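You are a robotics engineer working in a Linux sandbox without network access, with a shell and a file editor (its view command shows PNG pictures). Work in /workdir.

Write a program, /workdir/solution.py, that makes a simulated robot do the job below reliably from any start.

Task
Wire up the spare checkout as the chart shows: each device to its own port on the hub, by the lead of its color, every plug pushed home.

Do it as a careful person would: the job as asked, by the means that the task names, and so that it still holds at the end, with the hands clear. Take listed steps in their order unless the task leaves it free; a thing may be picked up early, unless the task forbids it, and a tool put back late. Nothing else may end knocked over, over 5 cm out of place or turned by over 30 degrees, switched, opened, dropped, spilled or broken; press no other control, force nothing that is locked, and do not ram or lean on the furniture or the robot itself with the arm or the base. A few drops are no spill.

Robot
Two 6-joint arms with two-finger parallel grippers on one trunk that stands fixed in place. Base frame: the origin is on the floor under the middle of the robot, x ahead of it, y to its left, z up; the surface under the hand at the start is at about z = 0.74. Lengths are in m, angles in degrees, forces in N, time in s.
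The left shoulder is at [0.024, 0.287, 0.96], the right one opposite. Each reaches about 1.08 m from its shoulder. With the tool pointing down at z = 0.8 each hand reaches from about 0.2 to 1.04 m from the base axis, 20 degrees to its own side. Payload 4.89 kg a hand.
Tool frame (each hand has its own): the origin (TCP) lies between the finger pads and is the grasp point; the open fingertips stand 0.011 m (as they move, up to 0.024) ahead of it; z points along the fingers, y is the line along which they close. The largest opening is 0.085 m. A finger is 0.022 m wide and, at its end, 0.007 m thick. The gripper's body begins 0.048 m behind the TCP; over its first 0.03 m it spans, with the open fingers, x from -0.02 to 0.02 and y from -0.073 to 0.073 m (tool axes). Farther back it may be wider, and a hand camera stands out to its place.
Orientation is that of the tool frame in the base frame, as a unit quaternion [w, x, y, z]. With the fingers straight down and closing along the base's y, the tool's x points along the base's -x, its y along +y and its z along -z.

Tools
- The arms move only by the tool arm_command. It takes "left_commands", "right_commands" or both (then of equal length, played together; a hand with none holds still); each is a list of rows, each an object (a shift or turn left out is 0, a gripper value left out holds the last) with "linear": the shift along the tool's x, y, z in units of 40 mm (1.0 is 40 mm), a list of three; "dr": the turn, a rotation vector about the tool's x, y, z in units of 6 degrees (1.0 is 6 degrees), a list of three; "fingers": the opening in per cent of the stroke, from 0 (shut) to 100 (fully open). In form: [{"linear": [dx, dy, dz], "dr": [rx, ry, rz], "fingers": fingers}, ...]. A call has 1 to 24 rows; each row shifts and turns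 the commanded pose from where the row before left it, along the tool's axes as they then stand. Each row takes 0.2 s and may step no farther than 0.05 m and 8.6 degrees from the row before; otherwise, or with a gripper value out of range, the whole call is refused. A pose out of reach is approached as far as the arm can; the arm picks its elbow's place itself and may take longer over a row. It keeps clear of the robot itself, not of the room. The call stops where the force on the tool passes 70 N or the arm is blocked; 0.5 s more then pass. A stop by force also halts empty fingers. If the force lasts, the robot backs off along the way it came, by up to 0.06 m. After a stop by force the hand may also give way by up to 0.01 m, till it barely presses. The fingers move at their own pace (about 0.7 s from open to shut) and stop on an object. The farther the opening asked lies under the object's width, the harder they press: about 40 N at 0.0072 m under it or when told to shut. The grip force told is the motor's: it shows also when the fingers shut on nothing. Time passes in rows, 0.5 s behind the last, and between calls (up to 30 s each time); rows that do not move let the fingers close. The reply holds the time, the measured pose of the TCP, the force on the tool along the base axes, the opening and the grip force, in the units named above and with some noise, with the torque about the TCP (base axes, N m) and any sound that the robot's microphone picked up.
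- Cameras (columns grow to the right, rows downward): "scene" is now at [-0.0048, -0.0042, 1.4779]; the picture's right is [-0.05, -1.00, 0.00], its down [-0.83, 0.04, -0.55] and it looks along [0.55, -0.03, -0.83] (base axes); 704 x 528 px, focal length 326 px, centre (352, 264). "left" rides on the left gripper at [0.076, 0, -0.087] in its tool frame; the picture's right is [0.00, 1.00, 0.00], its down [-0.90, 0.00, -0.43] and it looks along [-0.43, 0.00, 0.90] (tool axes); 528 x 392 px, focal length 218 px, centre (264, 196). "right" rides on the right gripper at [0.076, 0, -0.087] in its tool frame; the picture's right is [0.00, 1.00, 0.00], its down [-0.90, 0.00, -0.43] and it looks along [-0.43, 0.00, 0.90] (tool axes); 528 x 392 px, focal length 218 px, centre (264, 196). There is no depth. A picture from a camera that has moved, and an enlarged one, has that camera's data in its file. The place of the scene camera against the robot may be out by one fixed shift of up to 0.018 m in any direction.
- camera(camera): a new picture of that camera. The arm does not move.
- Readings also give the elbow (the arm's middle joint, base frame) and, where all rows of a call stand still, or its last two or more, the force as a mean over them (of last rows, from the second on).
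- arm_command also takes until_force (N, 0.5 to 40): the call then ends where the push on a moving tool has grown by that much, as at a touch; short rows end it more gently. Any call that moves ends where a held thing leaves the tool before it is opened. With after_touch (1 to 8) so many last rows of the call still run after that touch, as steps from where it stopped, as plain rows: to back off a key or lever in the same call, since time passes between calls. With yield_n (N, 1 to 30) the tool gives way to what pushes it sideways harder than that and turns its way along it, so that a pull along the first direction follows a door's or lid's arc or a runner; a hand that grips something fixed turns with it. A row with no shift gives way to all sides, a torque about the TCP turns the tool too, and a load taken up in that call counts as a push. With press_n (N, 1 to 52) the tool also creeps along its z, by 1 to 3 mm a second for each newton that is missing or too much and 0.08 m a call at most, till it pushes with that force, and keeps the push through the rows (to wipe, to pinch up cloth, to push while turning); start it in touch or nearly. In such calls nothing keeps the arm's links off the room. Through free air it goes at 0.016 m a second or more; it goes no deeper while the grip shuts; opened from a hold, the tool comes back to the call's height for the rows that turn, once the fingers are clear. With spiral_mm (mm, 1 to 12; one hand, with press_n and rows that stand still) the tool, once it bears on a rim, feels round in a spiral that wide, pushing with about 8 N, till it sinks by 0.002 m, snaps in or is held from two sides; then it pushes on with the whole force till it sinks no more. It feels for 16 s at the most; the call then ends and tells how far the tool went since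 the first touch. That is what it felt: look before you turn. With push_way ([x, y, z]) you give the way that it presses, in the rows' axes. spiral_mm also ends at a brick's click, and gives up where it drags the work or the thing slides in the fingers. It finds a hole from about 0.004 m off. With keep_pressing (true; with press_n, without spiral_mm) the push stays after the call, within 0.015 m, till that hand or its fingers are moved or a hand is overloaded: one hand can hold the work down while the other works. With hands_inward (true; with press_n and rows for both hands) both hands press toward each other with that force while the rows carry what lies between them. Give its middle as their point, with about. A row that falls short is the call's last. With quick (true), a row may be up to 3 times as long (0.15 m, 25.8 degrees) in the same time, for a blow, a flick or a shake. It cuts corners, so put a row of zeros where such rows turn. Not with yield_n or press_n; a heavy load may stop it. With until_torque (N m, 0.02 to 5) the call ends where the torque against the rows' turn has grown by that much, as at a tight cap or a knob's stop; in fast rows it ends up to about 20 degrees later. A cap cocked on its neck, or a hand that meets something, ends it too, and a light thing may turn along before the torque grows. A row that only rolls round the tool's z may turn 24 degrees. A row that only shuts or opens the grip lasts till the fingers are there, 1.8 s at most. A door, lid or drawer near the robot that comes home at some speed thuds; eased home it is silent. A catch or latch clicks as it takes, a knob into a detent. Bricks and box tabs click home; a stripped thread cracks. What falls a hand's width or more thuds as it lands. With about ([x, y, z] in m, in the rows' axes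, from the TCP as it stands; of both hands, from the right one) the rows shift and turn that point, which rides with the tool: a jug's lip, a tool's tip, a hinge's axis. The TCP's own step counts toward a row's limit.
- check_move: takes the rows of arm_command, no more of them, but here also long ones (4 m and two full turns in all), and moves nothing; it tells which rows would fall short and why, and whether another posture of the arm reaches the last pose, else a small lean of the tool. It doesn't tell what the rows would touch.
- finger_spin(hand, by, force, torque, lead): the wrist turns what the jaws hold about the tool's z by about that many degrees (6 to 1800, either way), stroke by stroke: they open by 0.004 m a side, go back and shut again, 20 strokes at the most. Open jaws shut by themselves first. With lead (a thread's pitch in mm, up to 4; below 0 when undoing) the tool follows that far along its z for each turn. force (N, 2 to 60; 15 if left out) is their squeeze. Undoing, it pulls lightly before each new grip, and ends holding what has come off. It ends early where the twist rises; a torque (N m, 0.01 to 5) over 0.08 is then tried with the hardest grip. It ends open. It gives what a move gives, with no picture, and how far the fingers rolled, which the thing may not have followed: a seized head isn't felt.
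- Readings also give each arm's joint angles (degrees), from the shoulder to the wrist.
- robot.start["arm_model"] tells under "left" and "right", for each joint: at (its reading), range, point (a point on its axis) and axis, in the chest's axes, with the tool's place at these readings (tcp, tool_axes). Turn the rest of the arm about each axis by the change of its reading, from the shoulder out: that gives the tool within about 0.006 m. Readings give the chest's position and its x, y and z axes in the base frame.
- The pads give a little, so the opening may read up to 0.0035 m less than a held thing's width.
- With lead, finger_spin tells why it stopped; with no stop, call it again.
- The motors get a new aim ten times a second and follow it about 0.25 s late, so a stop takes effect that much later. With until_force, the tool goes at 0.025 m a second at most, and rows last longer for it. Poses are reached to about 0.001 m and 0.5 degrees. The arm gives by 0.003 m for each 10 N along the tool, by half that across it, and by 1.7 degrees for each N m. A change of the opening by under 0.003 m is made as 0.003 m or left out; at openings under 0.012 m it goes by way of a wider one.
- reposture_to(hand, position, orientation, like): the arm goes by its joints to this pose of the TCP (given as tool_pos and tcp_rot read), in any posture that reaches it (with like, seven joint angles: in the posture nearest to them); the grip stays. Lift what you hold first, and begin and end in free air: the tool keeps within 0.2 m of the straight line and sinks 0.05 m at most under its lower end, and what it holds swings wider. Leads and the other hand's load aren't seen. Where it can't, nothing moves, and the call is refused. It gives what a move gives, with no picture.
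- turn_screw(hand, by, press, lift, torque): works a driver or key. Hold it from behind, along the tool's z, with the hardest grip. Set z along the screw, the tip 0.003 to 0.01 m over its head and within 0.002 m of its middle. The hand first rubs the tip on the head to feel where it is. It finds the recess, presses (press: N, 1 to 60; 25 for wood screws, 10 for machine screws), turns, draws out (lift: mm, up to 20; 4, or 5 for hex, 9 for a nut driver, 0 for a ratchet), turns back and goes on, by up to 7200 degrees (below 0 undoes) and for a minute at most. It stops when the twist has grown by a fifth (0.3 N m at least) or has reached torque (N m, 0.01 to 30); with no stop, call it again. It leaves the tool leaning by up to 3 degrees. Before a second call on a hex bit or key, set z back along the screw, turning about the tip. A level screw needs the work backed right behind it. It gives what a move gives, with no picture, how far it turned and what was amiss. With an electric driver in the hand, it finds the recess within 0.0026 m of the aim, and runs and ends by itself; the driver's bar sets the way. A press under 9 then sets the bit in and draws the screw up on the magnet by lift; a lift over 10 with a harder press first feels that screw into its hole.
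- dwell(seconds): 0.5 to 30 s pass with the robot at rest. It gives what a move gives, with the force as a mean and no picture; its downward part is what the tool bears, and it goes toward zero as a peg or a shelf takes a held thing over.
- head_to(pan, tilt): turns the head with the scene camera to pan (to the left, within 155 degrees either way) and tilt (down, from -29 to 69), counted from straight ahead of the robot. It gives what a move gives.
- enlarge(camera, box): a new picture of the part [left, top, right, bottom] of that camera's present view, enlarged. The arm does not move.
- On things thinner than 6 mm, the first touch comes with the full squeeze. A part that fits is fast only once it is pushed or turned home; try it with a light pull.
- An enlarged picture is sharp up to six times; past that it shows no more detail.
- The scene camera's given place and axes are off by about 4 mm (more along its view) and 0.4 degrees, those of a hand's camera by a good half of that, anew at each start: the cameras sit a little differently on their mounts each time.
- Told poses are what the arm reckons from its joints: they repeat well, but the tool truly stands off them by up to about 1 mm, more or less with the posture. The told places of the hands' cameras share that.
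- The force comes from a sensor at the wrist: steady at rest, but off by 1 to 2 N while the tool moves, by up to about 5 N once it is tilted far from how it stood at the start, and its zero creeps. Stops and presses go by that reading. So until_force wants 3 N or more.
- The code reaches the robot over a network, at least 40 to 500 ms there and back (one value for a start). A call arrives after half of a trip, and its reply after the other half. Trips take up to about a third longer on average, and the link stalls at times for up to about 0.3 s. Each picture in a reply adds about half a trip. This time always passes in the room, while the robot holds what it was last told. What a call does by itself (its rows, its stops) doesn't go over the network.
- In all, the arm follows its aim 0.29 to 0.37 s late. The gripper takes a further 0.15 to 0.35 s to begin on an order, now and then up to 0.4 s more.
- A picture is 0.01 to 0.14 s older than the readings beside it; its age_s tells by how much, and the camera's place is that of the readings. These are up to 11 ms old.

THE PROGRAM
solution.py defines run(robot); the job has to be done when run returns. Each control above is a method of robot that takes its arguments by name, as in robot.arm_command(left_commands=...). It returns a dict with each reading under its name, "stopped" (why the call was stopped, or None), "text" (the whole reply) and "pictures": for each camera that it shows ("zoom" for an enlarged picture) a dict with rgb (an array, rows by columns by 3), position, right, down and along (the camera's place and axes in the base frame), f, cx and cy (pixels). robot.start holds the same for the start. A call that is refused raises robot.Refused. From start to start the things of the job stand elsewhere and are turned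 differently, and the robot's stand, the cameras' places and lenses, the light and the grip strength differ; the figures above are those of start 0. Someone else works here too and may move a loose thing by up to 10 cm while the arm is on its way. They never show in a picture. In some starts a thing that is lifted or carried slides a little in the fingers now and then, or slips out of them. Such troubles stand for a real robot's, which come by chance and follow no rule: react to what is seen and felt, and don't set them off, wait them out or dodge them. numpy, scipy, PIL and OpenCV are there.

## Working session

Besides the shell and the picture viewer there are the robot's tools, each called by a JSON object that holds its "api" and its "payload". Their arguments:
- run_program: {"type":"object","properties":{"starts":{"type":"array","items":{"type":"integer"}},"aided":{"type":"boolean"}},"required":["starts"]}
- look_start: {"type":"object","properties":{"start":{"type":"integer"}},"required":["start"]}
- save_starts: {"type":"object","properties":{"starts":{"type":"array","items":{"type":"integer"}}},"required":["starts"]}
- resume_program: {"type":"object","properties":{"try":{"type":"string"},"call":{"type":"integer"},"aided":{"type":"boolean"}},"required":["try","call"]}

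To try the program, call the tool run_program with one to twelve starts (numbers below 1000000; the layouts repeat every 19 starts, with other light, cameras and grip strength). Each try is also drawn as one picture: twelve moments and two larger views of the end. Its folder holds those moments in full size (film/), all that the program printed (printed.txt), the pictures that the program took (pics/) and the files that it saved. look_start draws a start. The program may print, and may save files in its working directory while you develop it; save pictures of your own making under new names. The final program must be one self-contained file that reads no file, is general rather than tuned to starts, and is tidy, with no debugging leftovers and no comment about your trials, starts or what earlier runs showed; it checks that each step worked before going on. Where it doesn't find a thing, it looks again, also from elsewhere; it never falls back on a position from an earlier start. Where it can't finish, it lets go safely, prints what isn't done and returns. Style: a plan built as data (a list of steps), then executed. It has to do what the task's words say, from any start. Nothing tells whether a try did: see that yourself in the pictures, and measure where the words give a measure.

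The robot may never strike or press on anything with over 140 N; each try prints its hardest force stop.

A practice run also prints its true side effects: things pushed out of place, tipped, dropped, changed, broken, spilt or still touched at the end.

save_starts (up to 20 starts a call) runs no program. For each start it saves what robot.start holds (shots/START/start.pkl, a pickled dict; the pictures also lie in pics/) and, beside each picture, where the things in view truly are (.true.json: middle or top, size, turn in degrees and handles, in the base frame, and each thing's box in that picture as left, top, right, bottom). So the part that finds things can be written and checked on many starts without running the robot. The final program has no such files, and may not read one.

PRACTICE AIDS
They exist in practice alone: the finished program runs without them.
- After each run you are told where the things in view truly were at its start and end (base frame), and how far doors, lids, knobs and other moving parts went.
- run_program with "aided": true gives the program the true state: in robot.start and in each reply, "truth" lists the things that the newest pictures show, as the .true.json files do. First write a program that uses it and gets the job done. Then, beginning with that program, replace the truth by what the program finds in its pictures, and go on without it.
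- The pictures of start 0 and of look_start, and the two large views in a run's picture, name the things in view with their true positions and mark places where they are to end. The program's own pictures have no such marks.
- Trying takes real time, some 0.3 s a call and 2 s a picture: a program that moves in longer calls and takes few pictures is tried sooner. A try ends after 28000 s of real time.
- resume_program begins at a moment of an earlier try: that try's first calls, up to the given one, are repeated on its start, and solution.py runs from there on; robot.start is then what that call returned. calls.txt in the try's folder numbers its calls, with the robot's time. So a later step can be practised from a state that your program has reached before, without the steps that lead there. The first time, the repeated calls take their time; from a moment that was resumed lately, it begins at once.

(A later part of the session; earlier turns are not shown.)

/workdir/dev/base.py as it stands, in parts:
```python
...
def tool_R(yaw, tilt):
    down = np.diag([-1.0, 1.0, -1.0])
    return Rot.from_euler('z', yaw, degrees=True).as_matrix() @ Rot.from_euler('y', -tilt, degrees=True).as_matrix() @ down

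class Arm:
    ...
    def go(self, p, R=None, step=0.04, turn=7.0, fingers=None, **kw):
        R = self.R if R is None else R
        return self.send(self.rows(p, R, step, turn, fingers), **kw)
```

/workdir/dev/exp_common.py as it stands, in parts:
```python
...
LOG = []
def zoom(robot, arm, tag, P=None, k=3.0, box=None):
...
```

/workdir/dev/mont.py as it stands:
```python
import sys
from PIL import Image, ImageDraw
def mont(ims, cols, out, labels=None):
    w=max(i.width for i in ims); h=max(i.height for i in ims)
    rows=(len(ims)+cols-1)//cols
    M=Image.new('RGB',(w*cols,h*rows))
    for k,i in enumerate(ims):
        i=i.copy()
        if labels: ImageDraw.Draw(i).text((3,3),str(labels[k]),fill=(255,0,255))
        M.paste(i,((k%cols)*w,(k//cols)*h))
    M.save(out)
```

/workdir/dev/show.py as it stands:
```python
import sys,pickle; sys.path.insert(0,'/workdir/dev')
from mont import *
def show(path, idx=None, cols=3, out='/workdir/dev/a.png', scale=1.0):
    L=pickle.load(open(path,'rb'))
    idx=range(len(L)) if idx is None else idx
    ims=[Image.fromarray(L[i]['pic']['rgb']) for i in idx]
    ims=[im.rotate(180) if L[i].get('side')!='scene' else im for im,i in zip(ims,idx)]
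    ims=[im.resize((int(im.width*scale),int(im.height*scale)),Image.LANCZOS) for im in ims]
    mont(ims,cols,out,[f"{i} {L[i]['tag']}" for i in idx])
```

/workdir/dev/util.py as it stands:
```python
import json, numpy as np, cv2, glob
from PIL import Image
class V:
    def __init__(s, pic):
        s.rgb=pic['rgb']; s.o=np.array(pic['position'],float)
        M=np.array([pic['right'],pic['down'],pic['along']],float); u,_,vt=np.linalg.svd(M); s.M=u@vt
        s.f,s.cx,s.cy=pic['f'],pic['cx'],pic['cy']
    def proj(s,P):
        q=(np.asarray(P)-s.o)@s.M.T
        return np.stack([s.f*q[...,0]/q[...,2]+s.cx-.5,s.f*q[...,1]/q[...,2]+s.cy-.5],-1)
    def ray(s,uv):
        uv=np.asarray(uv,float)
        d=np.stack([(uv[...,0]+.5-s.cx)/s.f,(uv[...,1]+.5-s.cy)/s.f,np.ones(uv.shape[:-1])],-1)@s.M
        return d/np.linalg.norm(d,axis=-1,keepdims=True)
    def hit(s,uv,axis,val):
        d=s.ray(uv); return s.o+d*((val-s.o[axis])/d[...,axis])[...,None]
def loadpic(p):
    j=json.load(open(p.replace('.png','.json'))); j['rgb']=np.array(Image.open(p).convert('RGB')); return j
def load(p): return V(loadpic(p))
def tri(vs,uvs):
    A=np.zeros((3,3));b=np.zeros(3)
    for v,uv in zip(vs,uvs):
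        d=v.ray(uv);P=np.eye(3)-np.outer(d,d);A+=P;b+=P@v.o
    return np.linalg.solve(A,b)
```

View /workdir/dev/a.png

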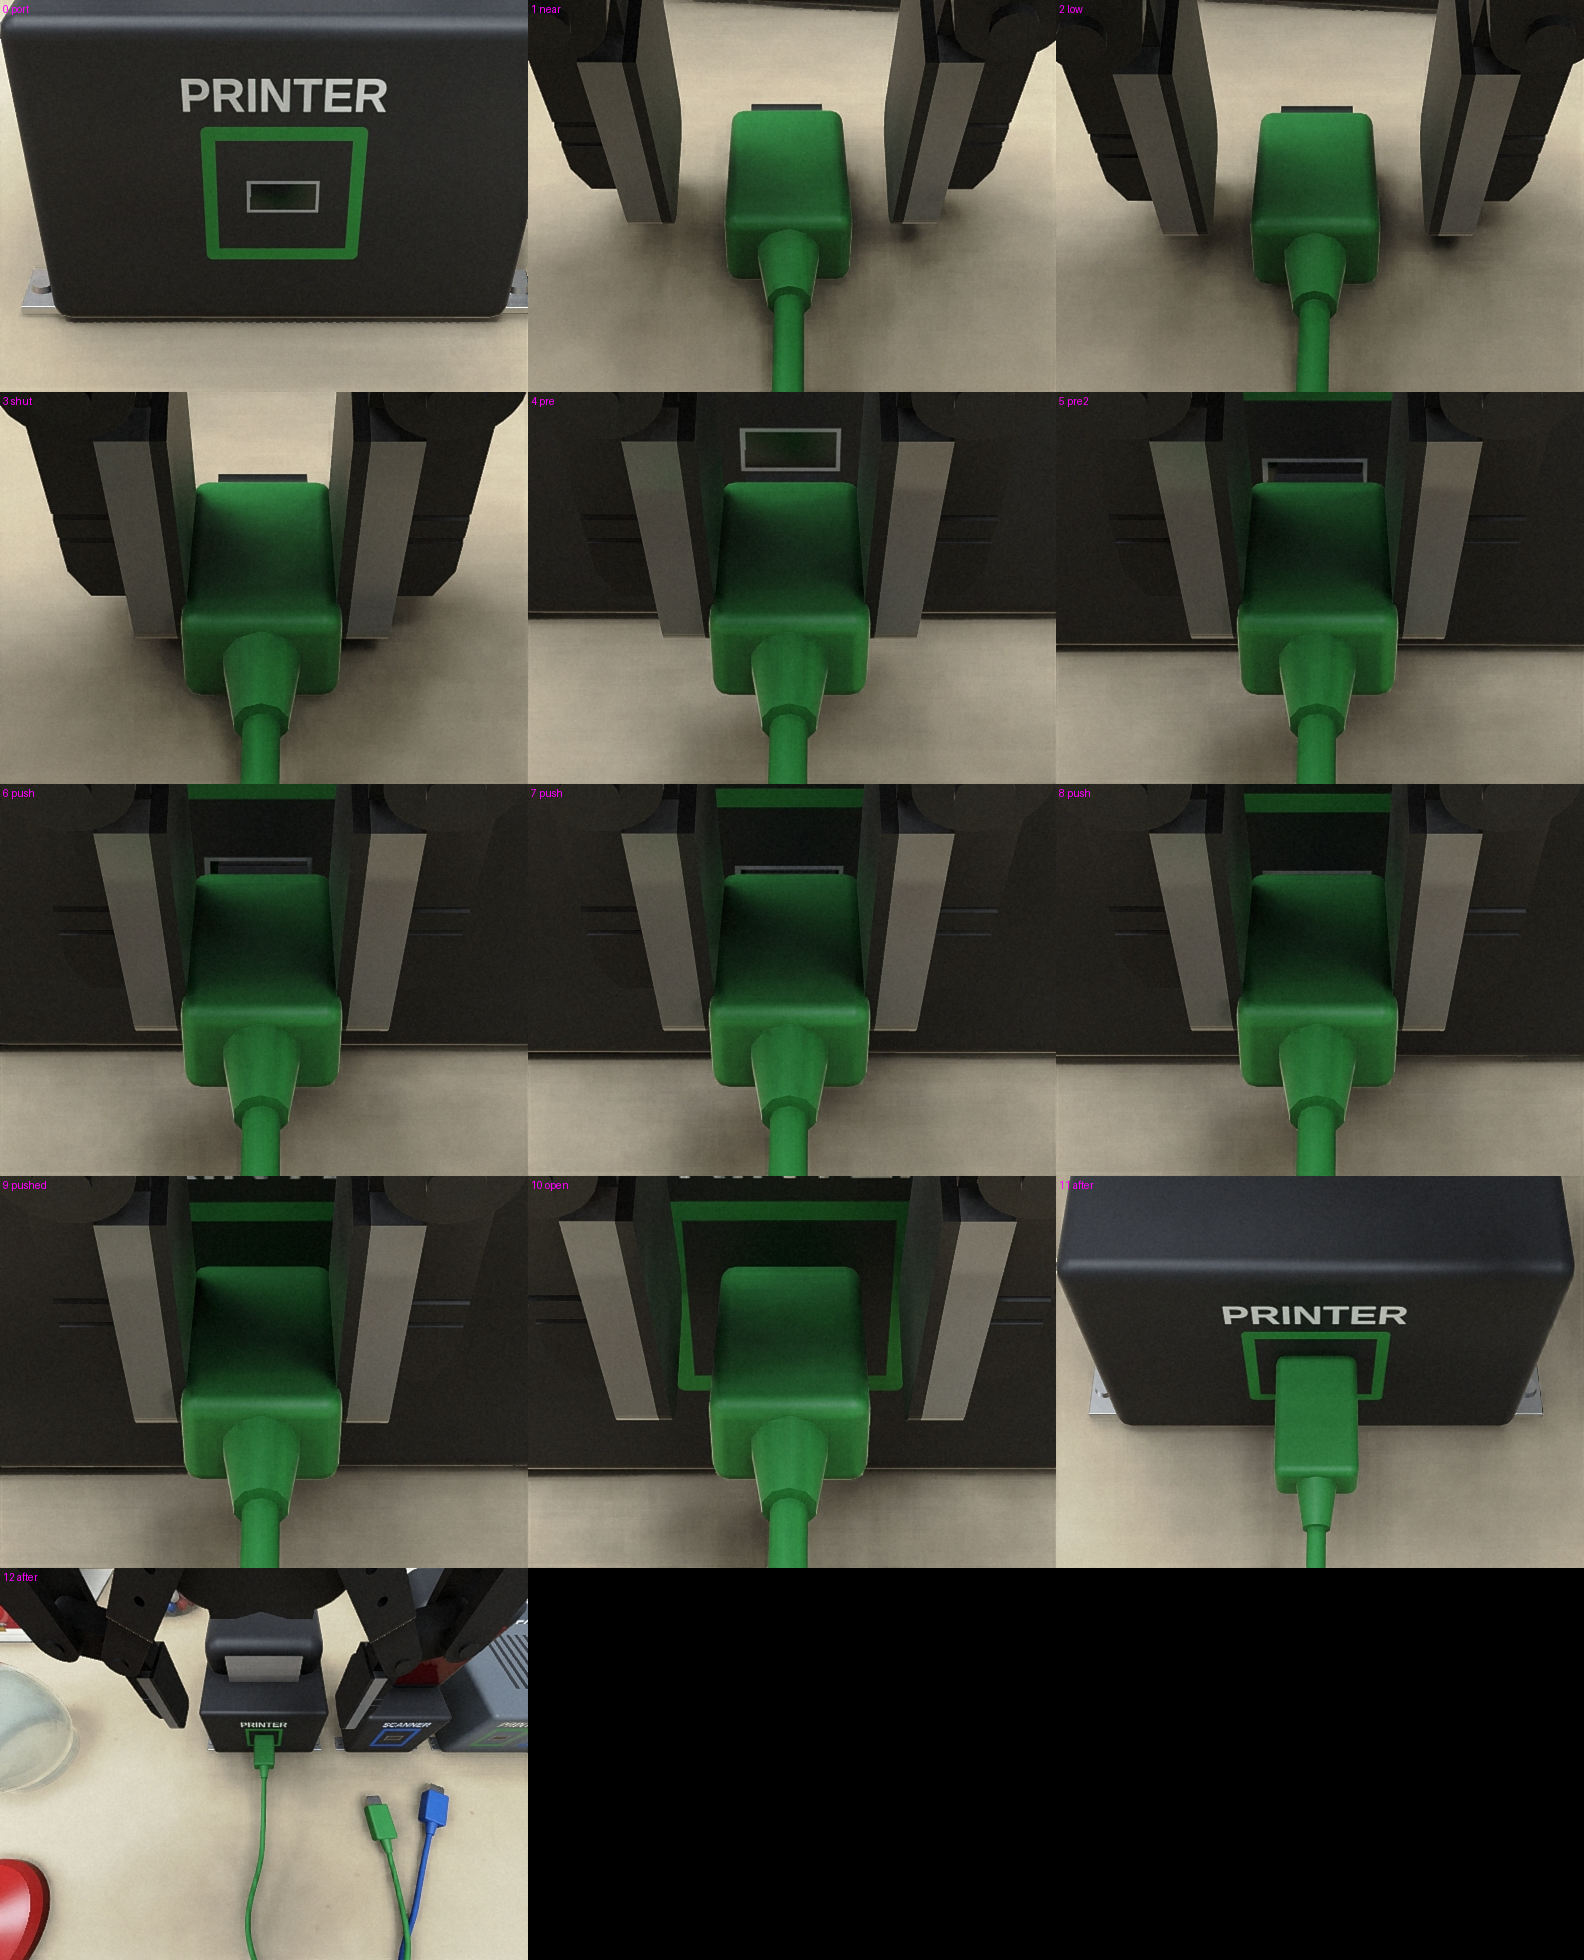

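```bash
cd /workdir; cat > solution.py <<'E'
import sys; sys.path.insert(0,'/workdir/dev')
from exp_common import *
def run(robot):
    L, R = Arm(robot, 'left'), Arm(robot, 'right')
    L.go([0.42, 0.36, 1.05], tool_R(0, 0))
    R.go([0.45, -0.30, 1.05], tool_R(0, 0))
    for tilt in (20,10):
      for yaw in (-90,-45,0,45,90):
        line=''
        for y in (0.1,-0.1,-0.2,-0.3,-0.4,-0.5):
            for x in (0.27,0.33,0.39,0.45):
                p=np.array([x,y,0.77]); Rg=tool_R(yaw,tilt)
                row={'linear':(R.R.T@(p-R.p)/.04).tolist(),'dr':(np.degrees(Rot.from_matrix(R.R.T@Rg).as_rotvec())/6).tolist()}
                r=robot.check_move(right_commands=[row])
                if tilt==20 and yaw==0 and x<.3: print(y,r)
                line+='x' if 'short' in r['text'] and 'no row' not in r['text'].lower() else '.'
                LOG.append(dict(tag='check',k=(tilt,yaw,y,x),text=r['text']))
            line+=' '
        print(tilt,yaw,line)
    pickle.dump(LOG,open('check.pkl','wb')); LOG.clear()
    R.go([0.39, -0.2, 0.83], tool_R(0, 0)); robot.dwell(seconds=.5)
    zoom(robot, R, 'fingers', box=[114,150,414,373])
    port = np.array([0.55, -0.02, 0.77])
    for yaw, tilt, back, up in [(0, 20, .07, .03), (0, 20, .05, .08), (0, 35, .09, .04), (0, 0, .07, .03), (30, 20, .09, .04), (-30, 20, .09, .04), (50, 20, .09, .06)]:
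        d = np.array([np.cos(np.radians(yaw)), np.sin(np.radians(yaw)), 0])
        R.go(port - back * d + [0, 0, up], tool_R(yaw, tilt))
        robot.dwell(seconds=0.5)
        zoom(robot, R, 'hub', port, 3.0)
    for name,c,y0 in (('yellow',np.array([0.468,-0.134,0.747]),7),('red',np.array([0.445,-0.312,0.746]),-25)):
      for yaw, tilt, back, up in [(0, 20, .0, .04), (0, 0, -.04, .05), (70, 10, 0, .06), (-70, 10, 0, .06), (90,20,0,.04)]:
        yaw+=y0
        d = np.array([np.cos(np.radians(yaw)), np.sin(np.radians(yaw)), 0])
        if back < 0: up += .04
        if yaw>90 and name=='yellow': up+=.04
        R.go(c - back * d + [0, 0, up], tool_R(yaw, tilt))
        robot.dwell(seconds=0.5)
        zoom(robot, R, name, c, 4.5)
    R.go([0.40,-0.3,0.9],tool_R(0,0))
    R.go([0.45,-0.19,0.95],tool_R(0,0)); zoom(robot,R,'over',box=[0,0,528,392])
    R.go([0.42,-0.36,1.0],tool_R(0,0))
    L.go([0.40,0.05,0.92],tool_R(-40,40)); zoom(robot,L,'side',box=[0,0,528,392]); zoom(robot,L,'side',np.array([.55,-.3,.87]),2.5)
    L.go([0.42, 0.36, 1.05], tool_R(0, 0))
    r=robot.enlarge(camera='scene',box=[200,140,520,380]); LOG.append(dict(tag='scene',side='scene',pic=r['pictures']['zoom']))
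    pickle.dump(LOG, open('log.pkl', 'wb'))
E
```

```text
(no output)
```

{"api": "run_program", "payload": {"starts": [0]}}

```text
start 0: the program ran to its end; ended at 100 s after 305 calls; force stops 0; side effects: none; picture: runs/006_start0/film.png
truly, at the start (base frame, m): green lead middle [0.366, 0.208, 0.744]; green plug middle [0.475, 0.164, 0.746], turned -86.0 degrees; green plug middle [0.472, 0.265, 0.746], turned -83.0 degrees; blue lead middle [0.369, 0.111, 0.743]; blue plug middle [0.443, 0.017, 0.746], turned -116.0 degrees; blue plug middle [0.488, 0.111, 0.746], turned -115.0 degrees; yellow lead middle [0.354, -0.095, 0.743]; yellow plug middle [0.456, -0.031, 0.747], turned -83.0 degrees; yellow plug middle [0.468, -0.134, 0.747], turned -83.0 degrees; red lead middle [0.37, -0.219, 0.743]; red plug middle [0.489, -0.217, 0.746], turned -115.0 degrees; red plug middle [0.445, -0.312, 0.746], turned -115.0 degrees; wiring chart middle [0.8, -0.087, 0.873], turned -84.0 degrees
truly, at the end (base frame, m): green lead middle [0.366, 0.208, 0.744]; green plug middle [0.475, 0.164, 0.746], turned -86.0 degrees; green plug middle [0.472, 0.265, 0.746], turned -83.0 degrees; blue lead middle [0.369, 0.111, 0.743]; blue plug middle [0.443, 0.017, 0.746], turned -116.0 degrees; blue plug middle [0.488, 0.111, 0.746], turned -115.0 degrees; yellow lead middle [0.354, -0.095, 0.743]; yellow plug middle [0.456, -0.031, 0.747], turned -83.0 degrees; yellow plug middle [0.468, -0.134, 0.747], turned -83.0 degrees; red lead middle [0.37, -0.219, 0.743]; red plug middle [0.489, -0.217, 0.746], turned -115.0 degrees; red plug middle [0.445, -0.312, 0.746], turned -115.0 degrees; machine lid middle [0.398, 0.48, 0.755], turned 90.0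 degrees; globe middle [0.548, 0.505, 0.788], turned 90.0 degrees; lock knob middle [0.463, 0.61, 0.75], turned 90.0 degrees; sealing ring middle [0.343, 0.615, 0.746], turned 90.0 degrees
y row is in reach': '', 'pictures': {}}
-0.2 {'stopped': None, 'text': "right hand would fall short: row 1 (row 1: the arm would meet the robot's body; short by 0.059 m and 4.0 degrees; no clear posture reaches the last pose from here; it does with the tool turned by [-14.0, 0.0, -5.0] degrees about the base axes)", 'right hand would fall short': "row 1 (row 1: the arm would meet the robot's body; short by 0.059 m and 4.0 degrees; no clear posture reaches the last pose from here; it does with the tool turned by [-14.0, 0.0, -5.0] degrees about the base axes)", 'pictures': {}}
-0.3 {'stopped': None, 'text': "right hand would fall short: row 1 (row 1: the arm would meet the robot's body; short by 0.106 m and 7.0 degrees; no clear posture reaches the last pose from here; it does with the tool turned by [-14.0, 0.0, -5.0] degrees about the base axes)", 'right hand would fall short': "row 1 (row 1: the arm would meet the robot's body; short by 0.106 m and 7.0 degrees; no clear posture reaches the last pose from here; it does with the tool turned by [-14.0, 0.0, -5.0] degrees about the base axes)", 'pictures': {}}
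-0.4 {'stopped': None, 'text': "right hand would fall short: row 1 (row 1: the arm would meet the robot's body; short by 0.126 m and 7.0 degrees; no clear posture reaches the last pose from here; it does with the tool turned by [0.0, 15.0, 0.0] degrees about the base axes)", 'right hand would fall short': "row 1 (row 1: the arm would meet the robot's body; short by 0.126 m and 7.0 degrees; no clear posture reaches the last pose from here; it does with the tool turned by [0.0, 15.0, 0.0] degrees about the base axes)", 'pictures': {}}
-0.5 {'stopped': None, 'text': "right hand would fall short: row 1 (row 1: the arm would meet the robot's body; short by 0.143 m and 7.0 degrees; no clear posture reaches the last pose from here; it does with the tool turned by [0.0, 15.0, 0.0] degrees about the base axes)", 'right hand would fall short': "row 1 (row 1: the arm would meet the robot's body; short by 0.143 m and 7.0 degrees; no clear posture reaches the last pose from here; it does with the tool turned by [0.0, 15.0, 0.0] degrees about the base axes)", 'pictures': {}}
20 0 .... .... x... xxx. xxx. xxx. 
20 45 .... .... xx.. xxx. xxx. xx.. 
20 90 .... .... x... xx.. x... x... 
10 -90 .... .... .... x... x... xx.. 
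10 -45 .... .... .... x... xx.. xx.. 
10 0 .... .... x... xx.. xx.. xx.. 
10 45 .... .... x... xx.. xx.. xx.. 
10 90 .... .... .... x... xx.. x...
```

```bash
cd /workdir; grep -a -E '^(20|10) ' runs/006_start0/printed.txt; grep -a STOP runs/006_start0/printed.txt; head -2 runs/006_start0/printed.txt; python3 -c "
import sys; sys.path.insert(0,'dev')
from show import *
show('runs/006_start0/log.pkl',range(8,22),cols=4,scale=.85)
for l in pickle.load(open('runs/006_start0/check.pkl','rb')):
    if l['k'][:2] in ((20,0),(10,0)) and 'short' in l['text']: print(l['k'],l['text'][40:150])
for l in pickle.load(open('runs/006_start0/log.pkl','rb'))[:-1]:
    print(l['tag'],l['r'][l['side']+'_tool_pos'],l['r'][l['side']+'_joint angles'], l['r']['stopped'])
"; python3 dev/ba.py runs/006_start0/log.pkl
```

```text
20 -90 .... .... .... .... x... xx.. 
20 -45 .... .... .... xx.. xx.. xxx. 
20 0 .... .... x... xxx. xxx. xxx. 
20 45 .... .... xx.. xxx. xxx. xx.. 
20 90 .... .... x... xx.. x... x... 
10 -90 .... .... .... x... x... xx.. 
10 -45 .... .... .... x... xx.. xx.. 
10 0 .... .... x... xx.. xx.. xx.. 
10 45 .... .... x... xx.. xx.. xx.. 
10 90 .... .... .... x... xx.. x... 
20 -90 .... .... .... .... x... xx.. 
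20 -45 .... .... .... xx.. xx.. xxx. 
(20, 0, -0.2, 0.27) 1: the arm would meet the robot's body; short by 0.059 m and 4.0 degrees; no clear posture reaches the last po
(20, 0, -0.3, 0.27) 1: the arm would meet the robot's body; short by 0.106 m and 7.0 degrees; no clear posture reaches the last po
(20, 0, -0.3, 0.33) 1: the arm would meet the robot's body; short by 0.067 m and 4.0 degrees; no clear posture reaches the last po
(20, 0, -0.3, 0.39) 1: the arm would meet the robot's body; short by 0.012 m and 1.0 degrees; no clear posture reaches the last po
(20, 0, -0.4, 0.27) 1: the arm would meet the robot's body; short by 0.126 m and 7.0 degrees; no clear posture reaches the last po
(20, 0, -0.4, 0.33) 1: the arm would meet the robot's body; short by 0.092 m and 6.0 degrees; another posture of the arm reaches t
(20, 0, -0.4, 0.39) 1: the arm would meet the robot's body; short by 0.046 m and 3.0 degrees; another posture of the arm reaches t
(20, 0, -0.5, 0.27) 1: the arm would meet the robot's body; short by 0.143 m and 7.0 degrees; no clear posture reaches the last po
(20, 0, -0.5, 0.33) 1: the arm would meet the robot's body; short by 0.107 m and 6.0 degrees; another posture of the arm reaches t
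(20, 0, -0.5, 0.39) 1: the arm would meet the robot's body; short by 0.047 m and 3.0 degrees; no clear posture reaches the last po
(10, 0, -0.2, 0.27) 1: the arm would meet the robot's body; short by 0.003 m and 0.0 degrees; no clear posture reaches the last po
(10, 0, -0.3, 0.27) 1: the arm would meet the robot's body; short by 0.077 m and 2.0 degrees; another posture of the arm reaches t
(10, 0, -0.3, 0.33) 1: the arm would meet the robot's body; short by 0.026 m and 1.0 degrees; no clear posture reaches the last po
(10, 0, -0.4, 0.27) 1: the arm would meet the robot's body; short by 0.1 m and 2.0 degrees; no clear posture reaches the last pose
(10, 0, -0.4, 0.33) 1: the arm would meet the robot's body; short by 0.057 m and 1.0 degrees; another posture of the arm reaches t
(10, 0, -0.5, 0.27) 1: the arm would meet the robot's body; short by 0.114 m and 2.0 degrees; another posture of the arm reaches t
(10, 0, -0.5, 0.33) 1: the arm would meet the robot's body; short by 0.064 m and 1.0 degrees; another posture of the arm reaches t
fingers [0.388, -0.1989, 0.8305] [13.9, 4.6, 0.0, 137.9, 142.2, 89.6, 14.4] None
hub [0.4801, -0.0193, 0.8] [35.1, 28.8, 0.0, 119.3, 164.2, 101.4, 33.3] None
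hub [0.4991, -0.0204, 0.8498] [33.7, 23.7, 0.0, 116.6, 157.5, 100.8, 31.9] None
hub [0.4608, -0.0194, 0.8102] [40.6, 31.2, 0.0, 126.0, 185.0, 111.9, 35.3] None
hub [0.4802, -0.0199, 0.7997] [30.3, 28.5, 0.0, 109.5, 138.0, 90.2, 30.4] None
hub [0.4718, -0.0651, 0.8096] [25.8, 23.2, 0.0, 129.3, 172.6, 88.5, -3.9] None
hub [0.4715, 0.0247, 0.8104] [41.9, 31.4, 0.0, 107.7, 145.6, 108.9, 70.8] None
hub [0.4931, -0.089, 0.8299] [18.4, 19.6, 0.0, 128.6, 165.6, 79.6, -30.4] None
yellow [0.4681, -0.1339, 0.7867] [21.9, 24.1, 0.0, 135.4, 179.0, 95.0, 14.4] None
yellow [0.5078, -0.129, 0.8364] [18.6, 19.9, 0.0, 115.9, 135.5, 90.2, 11.3] None
yellow [0.4676, -0.1334, 0.8071] [15.0, 18.1, 0.0, 128.6, 151.6, 81.2, -61.8] None
yellow [0.4678, -0.1334, 0.8073] [24.3, 20.8, 0.0, 121.8, 142.9, 99.8, 87.4] None
yellow [0.4682, -0.1346, 0.8272] [9.2, 15.5, 0.0, 128.2, 144.6, 70.1, -87.6] None
red [0.4448, -0.312, 0.785] [1.5, 18.1, 0.0, 149.2, 185.4, 98.6, 25.1] None
red [0.481, -0.3285, 0.8367] [-5.8, 8.0, 0.0, 132.6, 140.8, 90.0, 19.2] None
red [0.4453, -0.3119, 0.8056] [-9.2, 7.7, 0.0, 144.4, 157.7, 81.8, -53.9] None
red [0.4449, -0.312, 0.8055] [2.3, 11.3, 0.0, 136.2, 146.4, 99.9, 97.8] None
red [0.445, -0.3121, 0.7868] [-17.0, 11.8, 0.0, 147.4, 161.9, 70.2, -81.8] None
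over [0.4505, -0.1898, 0.9496] [13.4, -1.0, 0.0, 120.5, 119.3, 90.1, 13.2] None
side [0.4003, 0.0506, 0.9198] [28.3, 6.6, 0.0, 143.2, 188.7, 82.9, -9.1] None
side [0.4003, 0.0506, 0.9198] [28.3, 6.6, 0.0, 143.2, 188.7, 82.9, -9.1] None
14 2298 0.1637931465997295
10 2261 0.1585341383039949
6 2261 0.15457582028929528
4 2260 0.14704020892059963
3 2259 0.1451163447908415
3 2259 0.14492144712937463
delta mm [0.85411596 2.0054142  3.7772058 ] deg [-0.13060605 -0.20423059 -0.00438901] yaw -0.09598948682069665 line 0.0026390881235135145
[[ 0.54802  0.0492   0.77383  0.01604  0.01451]
 [ 0.54793  0.00322  0.77386  0.01604  0.01451]
 [ 0.54781 -0.04274  0.77392  0.01602  0.0145 ]
 [ 0.54772 -0.08866  0.77396  0.01601  0.0145 ]]
0 0.13435684724739483
1 0.12089775308057576
2 0.20828022283659414
3 0.19519638533694267
4 0.1741853347988602
5 0.10952933845696164
6 0.1523410032284864
```

View /workdir/dev/a.png

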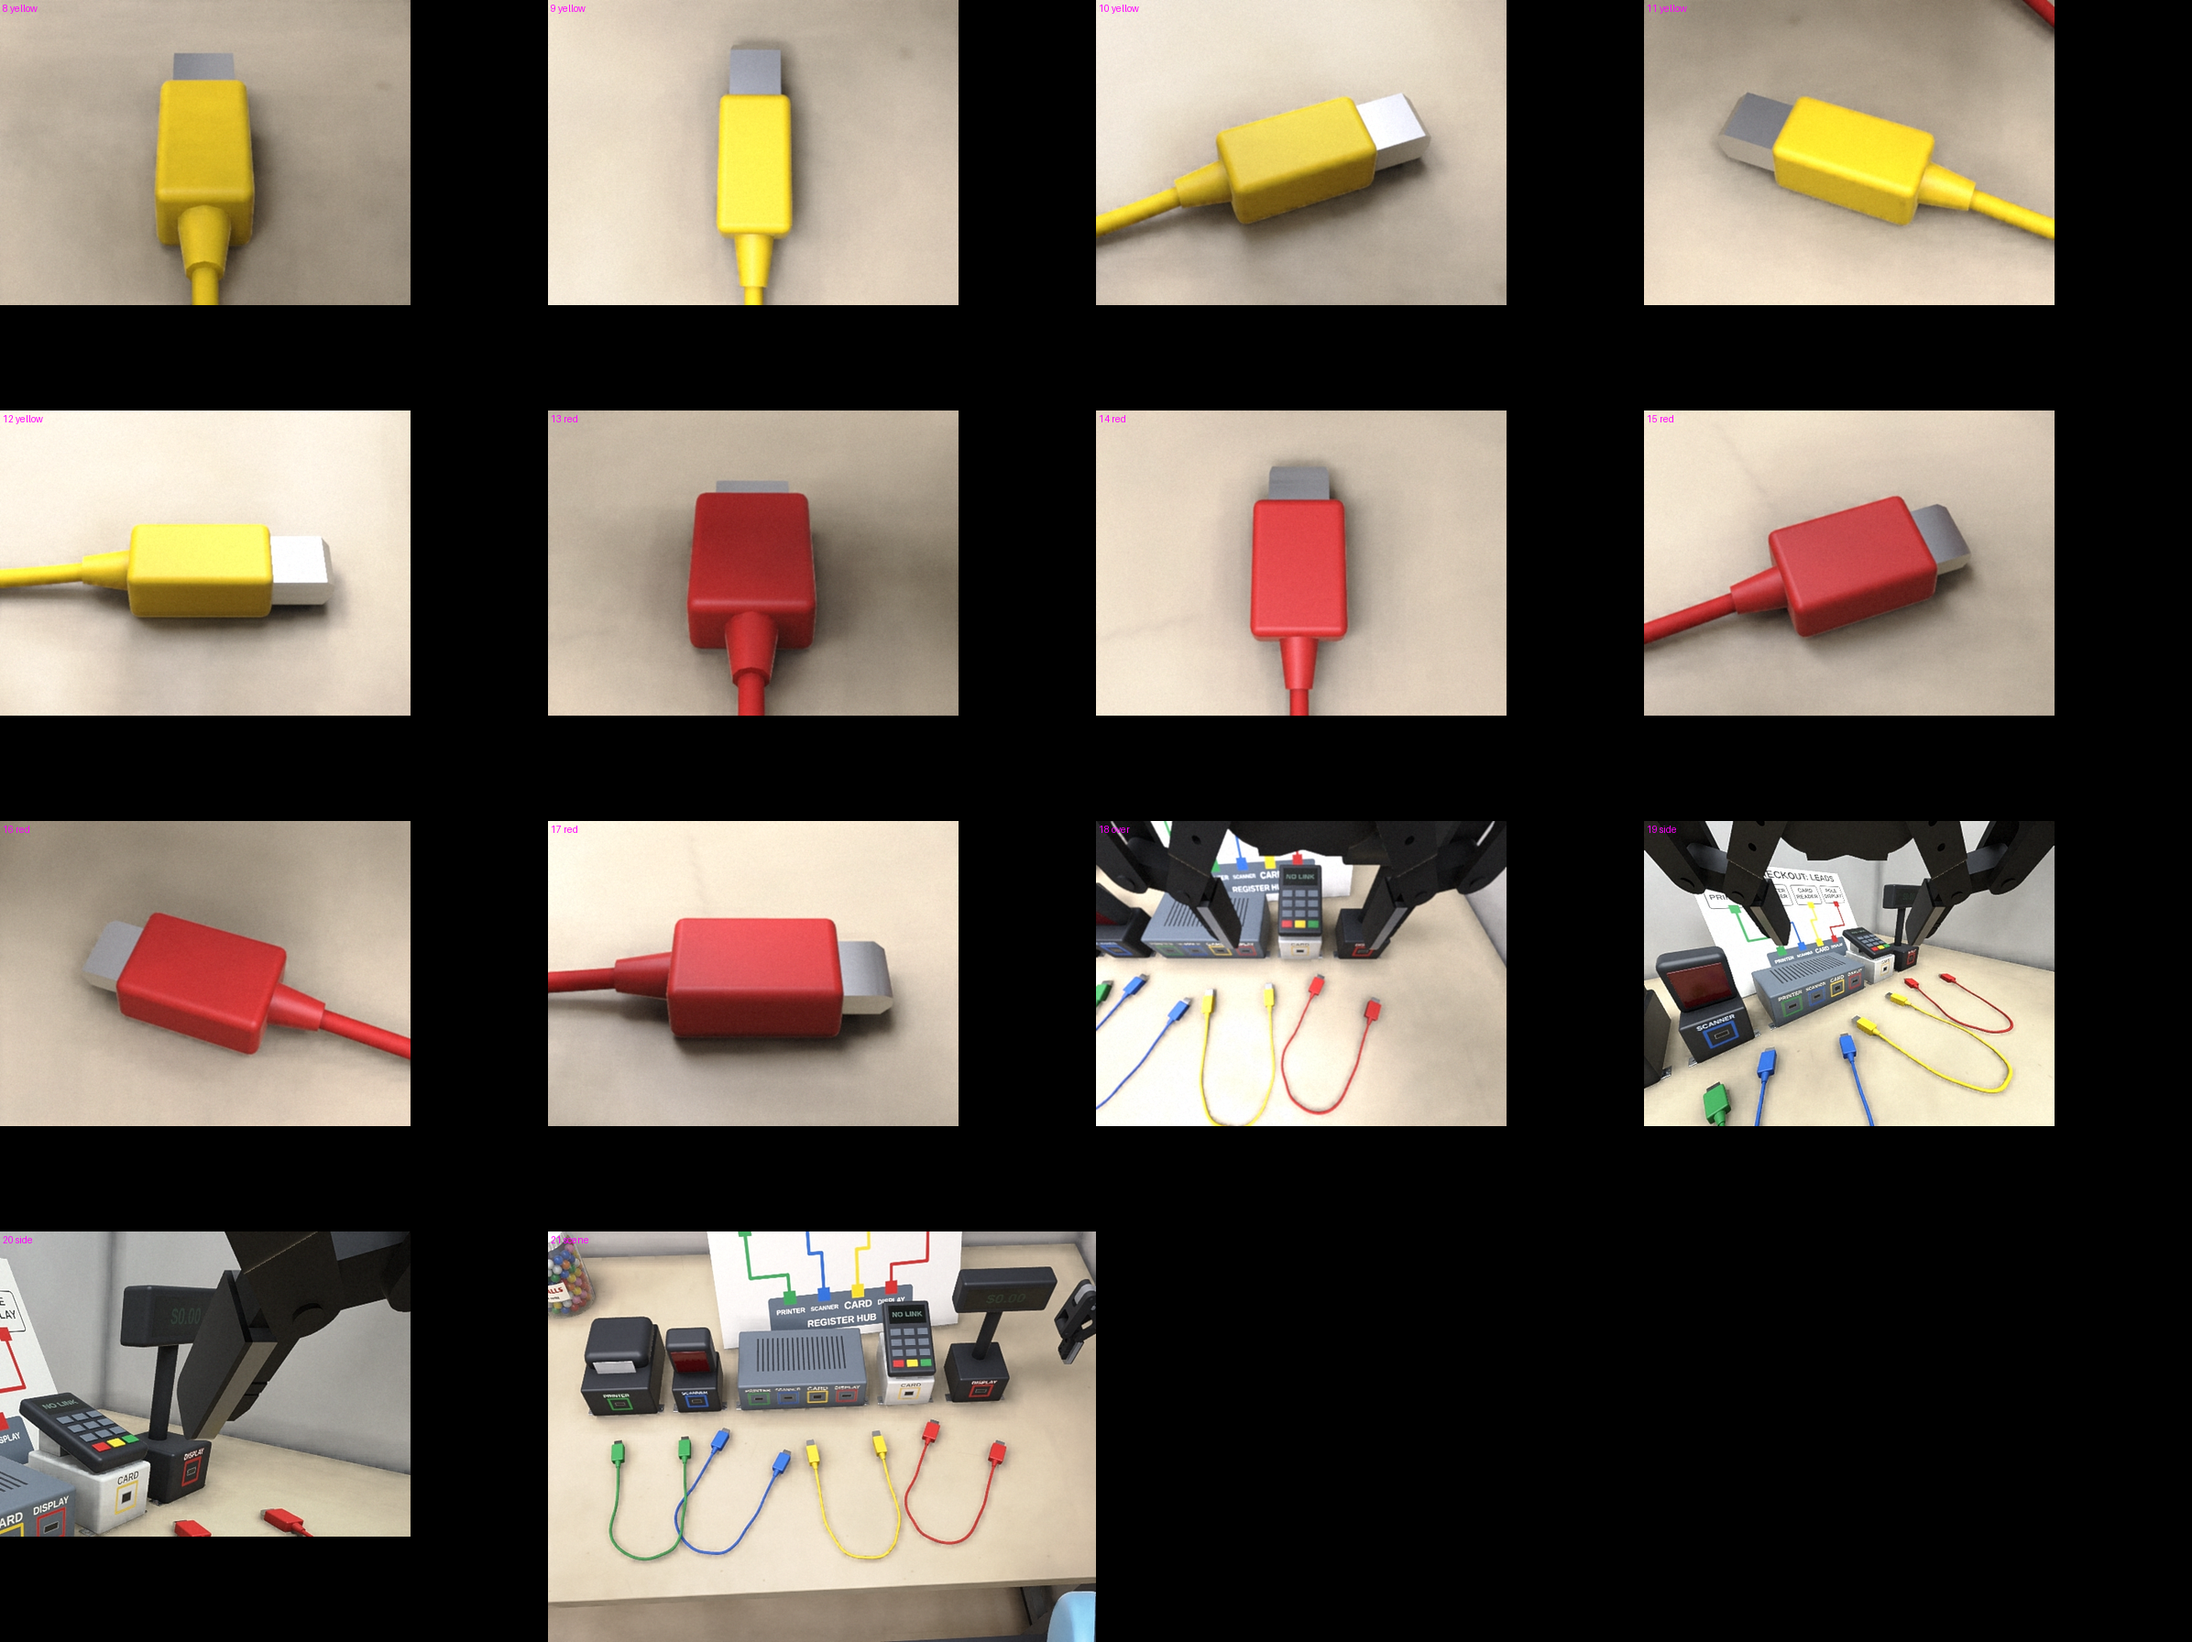

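```bash
cd /workdir; cat > dev/p1_vision.py <<'E'
"""Wire up the spare checkout: each device to its port on the hub, by the lead of its colour.

A device's port and its port on the hub both carry a frame in the colour of the lead that the
chart draws between them. The program finds the frames and the plugs, builds a plan of steps,
and runs it. Lengths are in m, angles in degrees, forces in N.
"""
import itertools
from collections import namedtuple

import cv2
import numpy as np
from scipy import ndimage
from scipy.optimize import least_squares
from scipy.spatial.transform import Rotation

# ---------------------------------------------------------------- the things and the robot

TABLE_Z = 0.741
PORT_HEIGHT = 0.032
FRAME_HALF = np.array([0.01603, 0.01451])
FRAME_LINE = 0.00263
CORD_THICKNESS = 0.004
BODY_ROUNDING = 0.002
BOOT_LENGTH = 0.012

# body: the plug's length, width and height; tip: the length of the part that goes into the port;
# boot: the strain relief's half width and half height at the body;
# hue, saturation, contrast: how the colour shows in a picture whose table is balanced to grey.
Lead = namedtuple('Lead', 'body tip boot hue saturation contrast')
LEADS = {
    'green': Lead((0.0295, 0.0178, 0.012), 0.008, (0.0043, 0.003), 140, 0.33, (-0.8, 1, -0.2)),
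    'blue': Lead((0.0295, 0.0178, 0.012), 0.008, (0.0043, 0.003), 222, 0.56, (-0.7, -0.3, 1)),
    'yellow': Lead((0.0295, 0.0158, 0.014), 0.012, (0.004, 0.0035), 55, 0.40, (0.5, 0.5, -1)),
    'red': Lead((0.0295, 0.0208, 0.012), 0.008, (0.005, 0.003), 0, 0.45, (1, -0.5, -0.5)),
}

CAMERA_PLACE = np.array([0.0755, 0.0, -0.0873])
CAMERA_AXES = np.array([[0.0, 1.0, 0.0], [-0.9026, 0.0, -0.4305], [-0.4305, 0.0, 0.9026]])
HAND_FOCAL, HAND_PICTURE = 217.6, np.array([528, 392])

# Edges of a fully open finger as its hand's camera sees them, in mm along the tool's axes.
FINGER_INSIDE = (5.0, 43.0, -2.0)
FINGER_EDGES = (
    ((-11.0, 42.6, -12.0), (-11.0, 42.6, 4.0)),
    ((-6.0, 42.6, 10.8), (5.0, 42.6, 10.8)),
    ((11.0, 43.5, 5.6), (11.0, 47.3, 5.6)),
    ((11.0, 48.3, 4.5), (11.0, 48.3, -1.0)),
    ((11.0, 52.2, -17.5), (11.0, 52.2, -26.0)),
)

UP = np.array([0.0, 0.0, 1.0])


class Trouble(Exception):
    """A step did not work; the plan may try it again."""


# ---------------------------------------------------------------- geometry

class Pose:
    """A place and an orientation. A plug's and a port's x axis points into the device."""

    def __init__(self, place=(0, 0, 0), axes=np.eye(3)):
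        self.place, self.axes = np.array(place, float), np.array(axes, float)

    @classmethod
    def level(cls, place, yaw=0.0):
        return cls(place, Rotation.from_euler('z', yaw, degrees=True).as_matrix())

    @classmethod
    def step(cls, six):
        return cls(six[:3], Rotation.from_rotvec(six[3:], degrees=True).as_matrix())

    def __matmul__(self, other):
        return Pose(self.apply(other.place), self.axes @ other.axes)

    def apply(self, points):
        return np.asarray(points) @ self.axes.T + self.place

    def inverse(self):
        return Pose(-self.axes.T @ self.place, self.axes.T)

    def shifted(self, shift):
        return Pose(self.place + shift, self.axes)

    def ahead(self, distance):
        return self.shifted(distance * self.axes[:, 0])

    def to(self, other):
        """The shift and the rotation vector that lead to the other pose, in this pose's axes."""
        between = self.inverse() @ other
        return np.r_[between.place, Rotation.from_matrix(between.axes).as_rotvec(degrees=True)]

    @property
    def yaw(self):
        return np.degrees(np.arctan2(self.axes[1, 0], self.axes[0, 0]))


def leaning(place, tilt):
    """A tool that points down and forward by tilt, with its camera behind it."""
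    turn = Rotation.from_euler('y', -tilt, degrees=True).as_matrix()
    return Pose(place, turn @ np.diag([-1.0, 1.0, -1.0]))


def unit(vectors):
    return vectors / np.maximum(np.linalg.norm(vectors, axis=-1, keepdims=True), 1e-12)


# ---------------------------------------------------------------- pictures

def table_tint(picture):
    """The colour of the table, from a picture that shows more of it than of anything else."""
    pixels = cv2.blur(picture['rgb'], (3, 3)).reshape(-1, 3).astype(np.float32)
    pixels = pixels[(pixels.min(1) > 50) & (pixels.max(1) < 245)]
    return np.median(pixels / pixels.mean(1, keepdims=True), axis=0)


class View:
    """A picture with its camera, the colours balanced so that the table is grey."""

    def __init__(self, picture, tint, offset=(0, 0, 0)):
        left, _, right = np.linalg.svd([picture['right'], picture['down'], picture['along']])
        self.axes = left @ right
        self.origin = np.array(picture['position']) + np.array(offset) @ self.axes
        self.focal = picture['f']
        self.centre = np.array([picture['cx'], picture['cy']]) - 0.5
        self.size = np.array(picture['rgb'].shape[1::-1])
        self.raw = picture['rgb']  #DBG
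        self.rgb = cv2.GaussianBlur(picture['rgb'].astype(np.float32), (0, 0), 0.8) / np.float32(tint)

    def project(self, points):
        local = (np.asarray(points) - self.origin) @ self.axes.T
        return self.focal * local[..., :2] / np.maximum(local[..., 2:], 1e-3) + self.centre

    def on_level(self, pixel, z):
        ray = np.r_[(pixel - self.centre) / self.focal, 1.0] @ self.axes
        return self.origin + ray * (z - self.origin[2]) / ray[2]

    def shows(self, pixels, margin=4):
        return np.all((pixels > margin) & (pixels < self.size - margin), axis=-1)

    def sample(self, layer, points):
        """The layer's values where a grid of points falls in the picture; 0 outside it."""
        return cv2.remap(layer, np.float32(self.project(points)), None, cv2.INTER_LINEAR)

    def strength(self, colour):
        return self.rgb @ np.float32(LEADS[colour].contrast)

    def purity(self, colour):
        """Like strength, but about the same in light and in shadow."""
        return 100 * self.strength(colour) / (self.rgb.max(2) + 15)

    def mask(self, colour):
        lead = LEADS[colour]
        hue, saturation, value = cv2.split(cv2.cvtColor(self.rgb, cv2.COLOR_RGB2HSV))
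        near = np.abs((hue - lead.hue + 180) % 360 - 180) < 26
        return np.float32(near & (saturation > lead.saturation) & (saturation * value > 16))


# ---------------------------------------------------------------- fitting a shape to a picture

def along_edges(view, pose, starts, ends, inside, spacing=4.0):
    """Points along a shape's edges, and their normals in the picture, away from inside."""
    first, last = view.project(pose.apply(starts)), view.project(pose.apply(ends))
    lengths = np.linalg.norm(last - first, axis=1)
    marks = np.arange(spacing / 2, lengths.sum(), spacing)
    edge = np.searchsorted(np.cumsum(lengths), marks)
    share = 1 - (np.cumsum(lengths)[edge] - marks) / lengths[edge]
    normals = unit(last - first)[:, ::-1] * [1, -1]
    normals *= np.sign(np.sum(normals * (first - view.project(pose.apply(inside))), axis=1))[:, None]
    return starts[edge] + share[:, None] * (ends - starts)[edge], normals[edge]


def hull_of(view, pose, cloud):
    """The points of a convex part that make its outline in the picture, in their order."""
    return cloud[cv2.convexHull(np.float32(view.project(pose.apply(cloud))), returnPoints=False)[:, 0]]


def finger_outline(view, pose):
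    sides = np.repeat([[1, 1, 1], [1, -1, 1]], len(FINGER_EDGES), axis=0) / 1000
    edges = np.tile(FINGER_EDGES, (2, 1, 1)) * sides[:, None]
    return along_edges(view, pose, edges[:, 0], edges[:, 1], FINGER_INSIDE * sides, spacing=2.0)


def frame_outline(view, pose):
    ring = np.array([[-1, -1], [1, -1], [1, 1], [-1, 1]])
    points, normals = [], []
    for half, sign in ((FRAME_HALF, 1), (FRAME_HALF - FRAME_LINE, -1)):
        corners = np.c_[np.zeros(4), ring * half]
        sides = np.roll(corners, -1, axis=0) - corners
        on_edge, outward = along_edges(view, pose, corners + 0.12 * sides, corners + 0.88 * sides, np.zeros(3))
        points.append(on_edge)
        normals.append(sign * outward)
    return np.vstack(points), np.vstack(normals)


def plug_parts(lead):
    """The body and the boot as clouds of points, about the middle of the body."""
    octant = unit(np.array([p for p in itertools.product(range(5), repeat=3) if max(p) == 4], float))
    corner = np.array(lead.body) / 2 - BODY_ROUNDING + BODY_ROUNDING * octant
    body = np.vstack([corner * signs for signs in itertools.product((-1, 1), repeat=3)])
    angles = np.linspace(0, 2 * np.pi, 24, endpoint=False)
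    ring = np.c_[np.zeros(24), np.cos(angles), np.sin(angles)]
    rear = np.array([-lead.body[0] / 2, 0, 0])
    boot = np.vstack([rear + ring * [0, *lead.boot], rear - [BOOT_LENGTH, 0, 0] + ring * 0.0027])
    return body, boot


def plug_outline(lead):
    parts = plug_parts(lead)

    def outline(view, pose):
        hulls = [hull_of(view, pose, part) for part in parts]
        points, normals = [], []
        for hull, other in zip(hulls, hulls[::-1]):
            on_edge, outward = along_edges(view, pose, hull, np.roll(hull, -1, axis=0), hull.mean(0))
            cover = np.float32(view.project(pose.apply(other)))
            free = [cv2.pointPolygonTest(cover, tuple(pixel), True) < -3
                    for pixel in view.project(pose.apply(on_edge))]
            free &= on_edge[:, 0] > -lead.body[0] / 2 - BOOT_LENGTH + 0.001
            points.append(on_edge[free])
            normals.append(outward[free])
        return np.vstack(points), np.vstack(normals)

    return outline


def find_edges(view, layer, pixels, normals, reach):
    """Where the layer falls most steeply along each normal, and whether that is a clear edge."""
    offsets = np.arange(-reach - 2, reach + 2.01, 0.25)
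    lines = np.float32(pixels[:, None] + offsets[None, :, None] * normals[:, None])
    profile = ndimage.map_coordinates(layer, [lines[..., 1], lines[..., 0]], order=1, mode='nearest')
    fall = -4 * ndimage.gaussian_filter1d(profile, 3, axis=1, order=1, mode='nearest')
    peak = 8 + fall[:, 8:-8].argmax(1)
    before, best, after = (fall[np.arange(len(peak)), peak + k] for k in (-1, 0, 1))
    fine = np.clip(0.5 * (before - after) / np.minimum(before - 2 * best + after, -1e-6), -1, 1)
    edges = pixels + (offsets[peak] + 0.25 * fine)[:, None] * normals
    return edges, (best > 2.5) & (best >= np.maximum(before, after)) & view.shows(edges)


def fit_outline(view, coarse, fine, outline, guess, spread, reach):
    """Move a shape from its guessed pose till its outline lies on the picture's edges.

    spread tells how far the guess may be off along and about its own axes, reach how far (in m)
    an edge is looked for at first. Gives the pose and the share of the outline that was matched.
    """
    spread = np.array(spread, float)
    state, matched = np.zeros(6), 0.0
    widest = reach * view.focal / np.linalg.norm(guess.place - view.origin)
    reaches = list(np.geomspace(max(widest, 4), 4, 6)) + [2.5, 2.5]
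    for pixels_wide in reaches:
        pose = guess @ Pose.step(state * spread)
        points, normals = outline(view, pose)
        edges, clear = find_edges(view, coarse if pixels_wide > 3 else fine,
                                  view.project(pose.apply(points)), normals, pixels_wide)
        if clear.sum() < 12:
            return pose, 0.0
        scale = max(0.6, pixels_wide / 5)

        def misses(trial):
            seen = view.project((guess @ Pose.step(trial * spread)).apply(points))
            return np.sum((seen - edges) * normals, axis=1)[clear]

        def cost(trial):
            miss = misses(trial) / scale
            return np.r_[0.5 * np.sign(miss) * np.sqrt(np.log1p(miss ** 2)), trial]

        state = least_squares(cost, state, max_nfev=25).x
        matched = np.sum(np.abs(misses(state)) < 1.5) / len(points)
    pose = guess @ Pose.step(state * spread)
    dbg_fit(view, pose, points, edges, clear, matched)  #DBG
    return pose, matched


def camera_offset(picture, tint):
    """How far a hand's camera sits off its told place (in its own axes), judged by the fingers."""
    mounted = dict(picture, position=CAMERA_PLACE, right=CAMERA_AXES[0], down=CAMERA_AXES[1], along=CAMERA_AXES[2])
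    view = View(mounted, tint)
    darkness = -view.rgb.mean(2)
    tips = Pose()
    for reach in (0.008, 0.002):
        tips, matched = fit_outline(view, darkness, darkness, finger_outline, tips, [0.004] * 3 + [0.01] * 3, reach)
    return -CAMERA_AXES @ tips.place, matched


def fit_port(view, colour, guess, spread, reach):
    layer = view.strength(colour)
    return fit_outline(view, layer, layer, frame_outline, guess, spread, reach)


def fit_plug(view, colour, guess, spread, reach):
    return fit_outline(view, view.purity(colour), view.strength(colour), plug_outline(LEADS[colour]),
                       guess, spread, reach)

E
cat > dev/dbg.py <<'E'
DBG = {'fit': None, 'n': 0, 'log': []}  #DBG
def dbg_fit(view, pose, points, edges, clear, matched):  #DBG
    DBG['fit'] = (view, view.project(pose.apply(points)), edges, clear, matched)  #DBG
def dbg_image():  #DBG
    view, px, edges, clear, matched = DBG['fit']  #DBG
    im = np.ascontiguousarray(view.raw.copy())  #DBG
    for p, e, c in zip(px, edges, clear):  #DBG
        good = c and np.linalg.norm(p - e) < 1.5  #DBG
        cv2.circle(im, tuple(np.int32(p * 16)), 16, (255, 0, 255) if good else (0, 255, 255), -1, shift=4)  #DBG
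    return im  #DBG
E
cat > dev/t1.py <<'E'
import pickle,sys
exec(open('/workdir/dev/p1_vision.py').read()); exec(open('/workdir/dev/dbg.py').read())
from mont import *
np.set_printoptions(linewidth=200,suppress=True,precision=2)
for run in ('004','006'):
    L=pickle.load(open(f'runs/{run}_start0/log.pkl','rb')); d=np.load(f'runs/{run}_start0/delta.npy')[:6]
    t=table_tint(L[0]['pic']); o,m=camera_offset(L[0]['pic'],t); print(t,o*1e3,m,'BA',d[:3]*1e3, 'BA at fingers',(d[:3]+np.cross(d[3:],[0,.017,.113]))*1e3)
    Image.fromarray(dbg_image()).save(f'dev/f{run}.png')
O=[];ims=[]
for s in range(19):
    st=pickle.load(open(f'shots/{s}/start.pkl','rb'))
    for h in ('left','right'):
        p=st['pictures'][h]; o,m=camera_offset(p,np.ones(3)); O.append(np.r_[o*1e3,m]); ims.append(Image.fromarray(dbg_image()).crop((100,200,430,392)))
O=np.array(O); print(O[O[:,3]>.7].mean(0),O[O[:,3]>.7].std(0),(O[:,3]>.7).sum())
mont([Image.open('dev/f004.png'),Image.open('dev/f006.png')],2,'dev/a.png')
E
python3 dev/t1.py
```

```text
[1.08 1.02 0.89] [-0.77 -0.48 -2.12] 0.9271523178807947 BA [-0.27 -0.84 -3.04] BA at fingers [-0.46 -0.91 -3.03]
[1.09 1.01 0.91] [0.43 1.83 4.05] 0.852112676056338 BA [0.85 2.01 3.78] BA at fingers [0.45 2.26 3.74]
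[0.08 0.24 0.77 0.93] [1.21 1.34 2.9  0.06] 37
```

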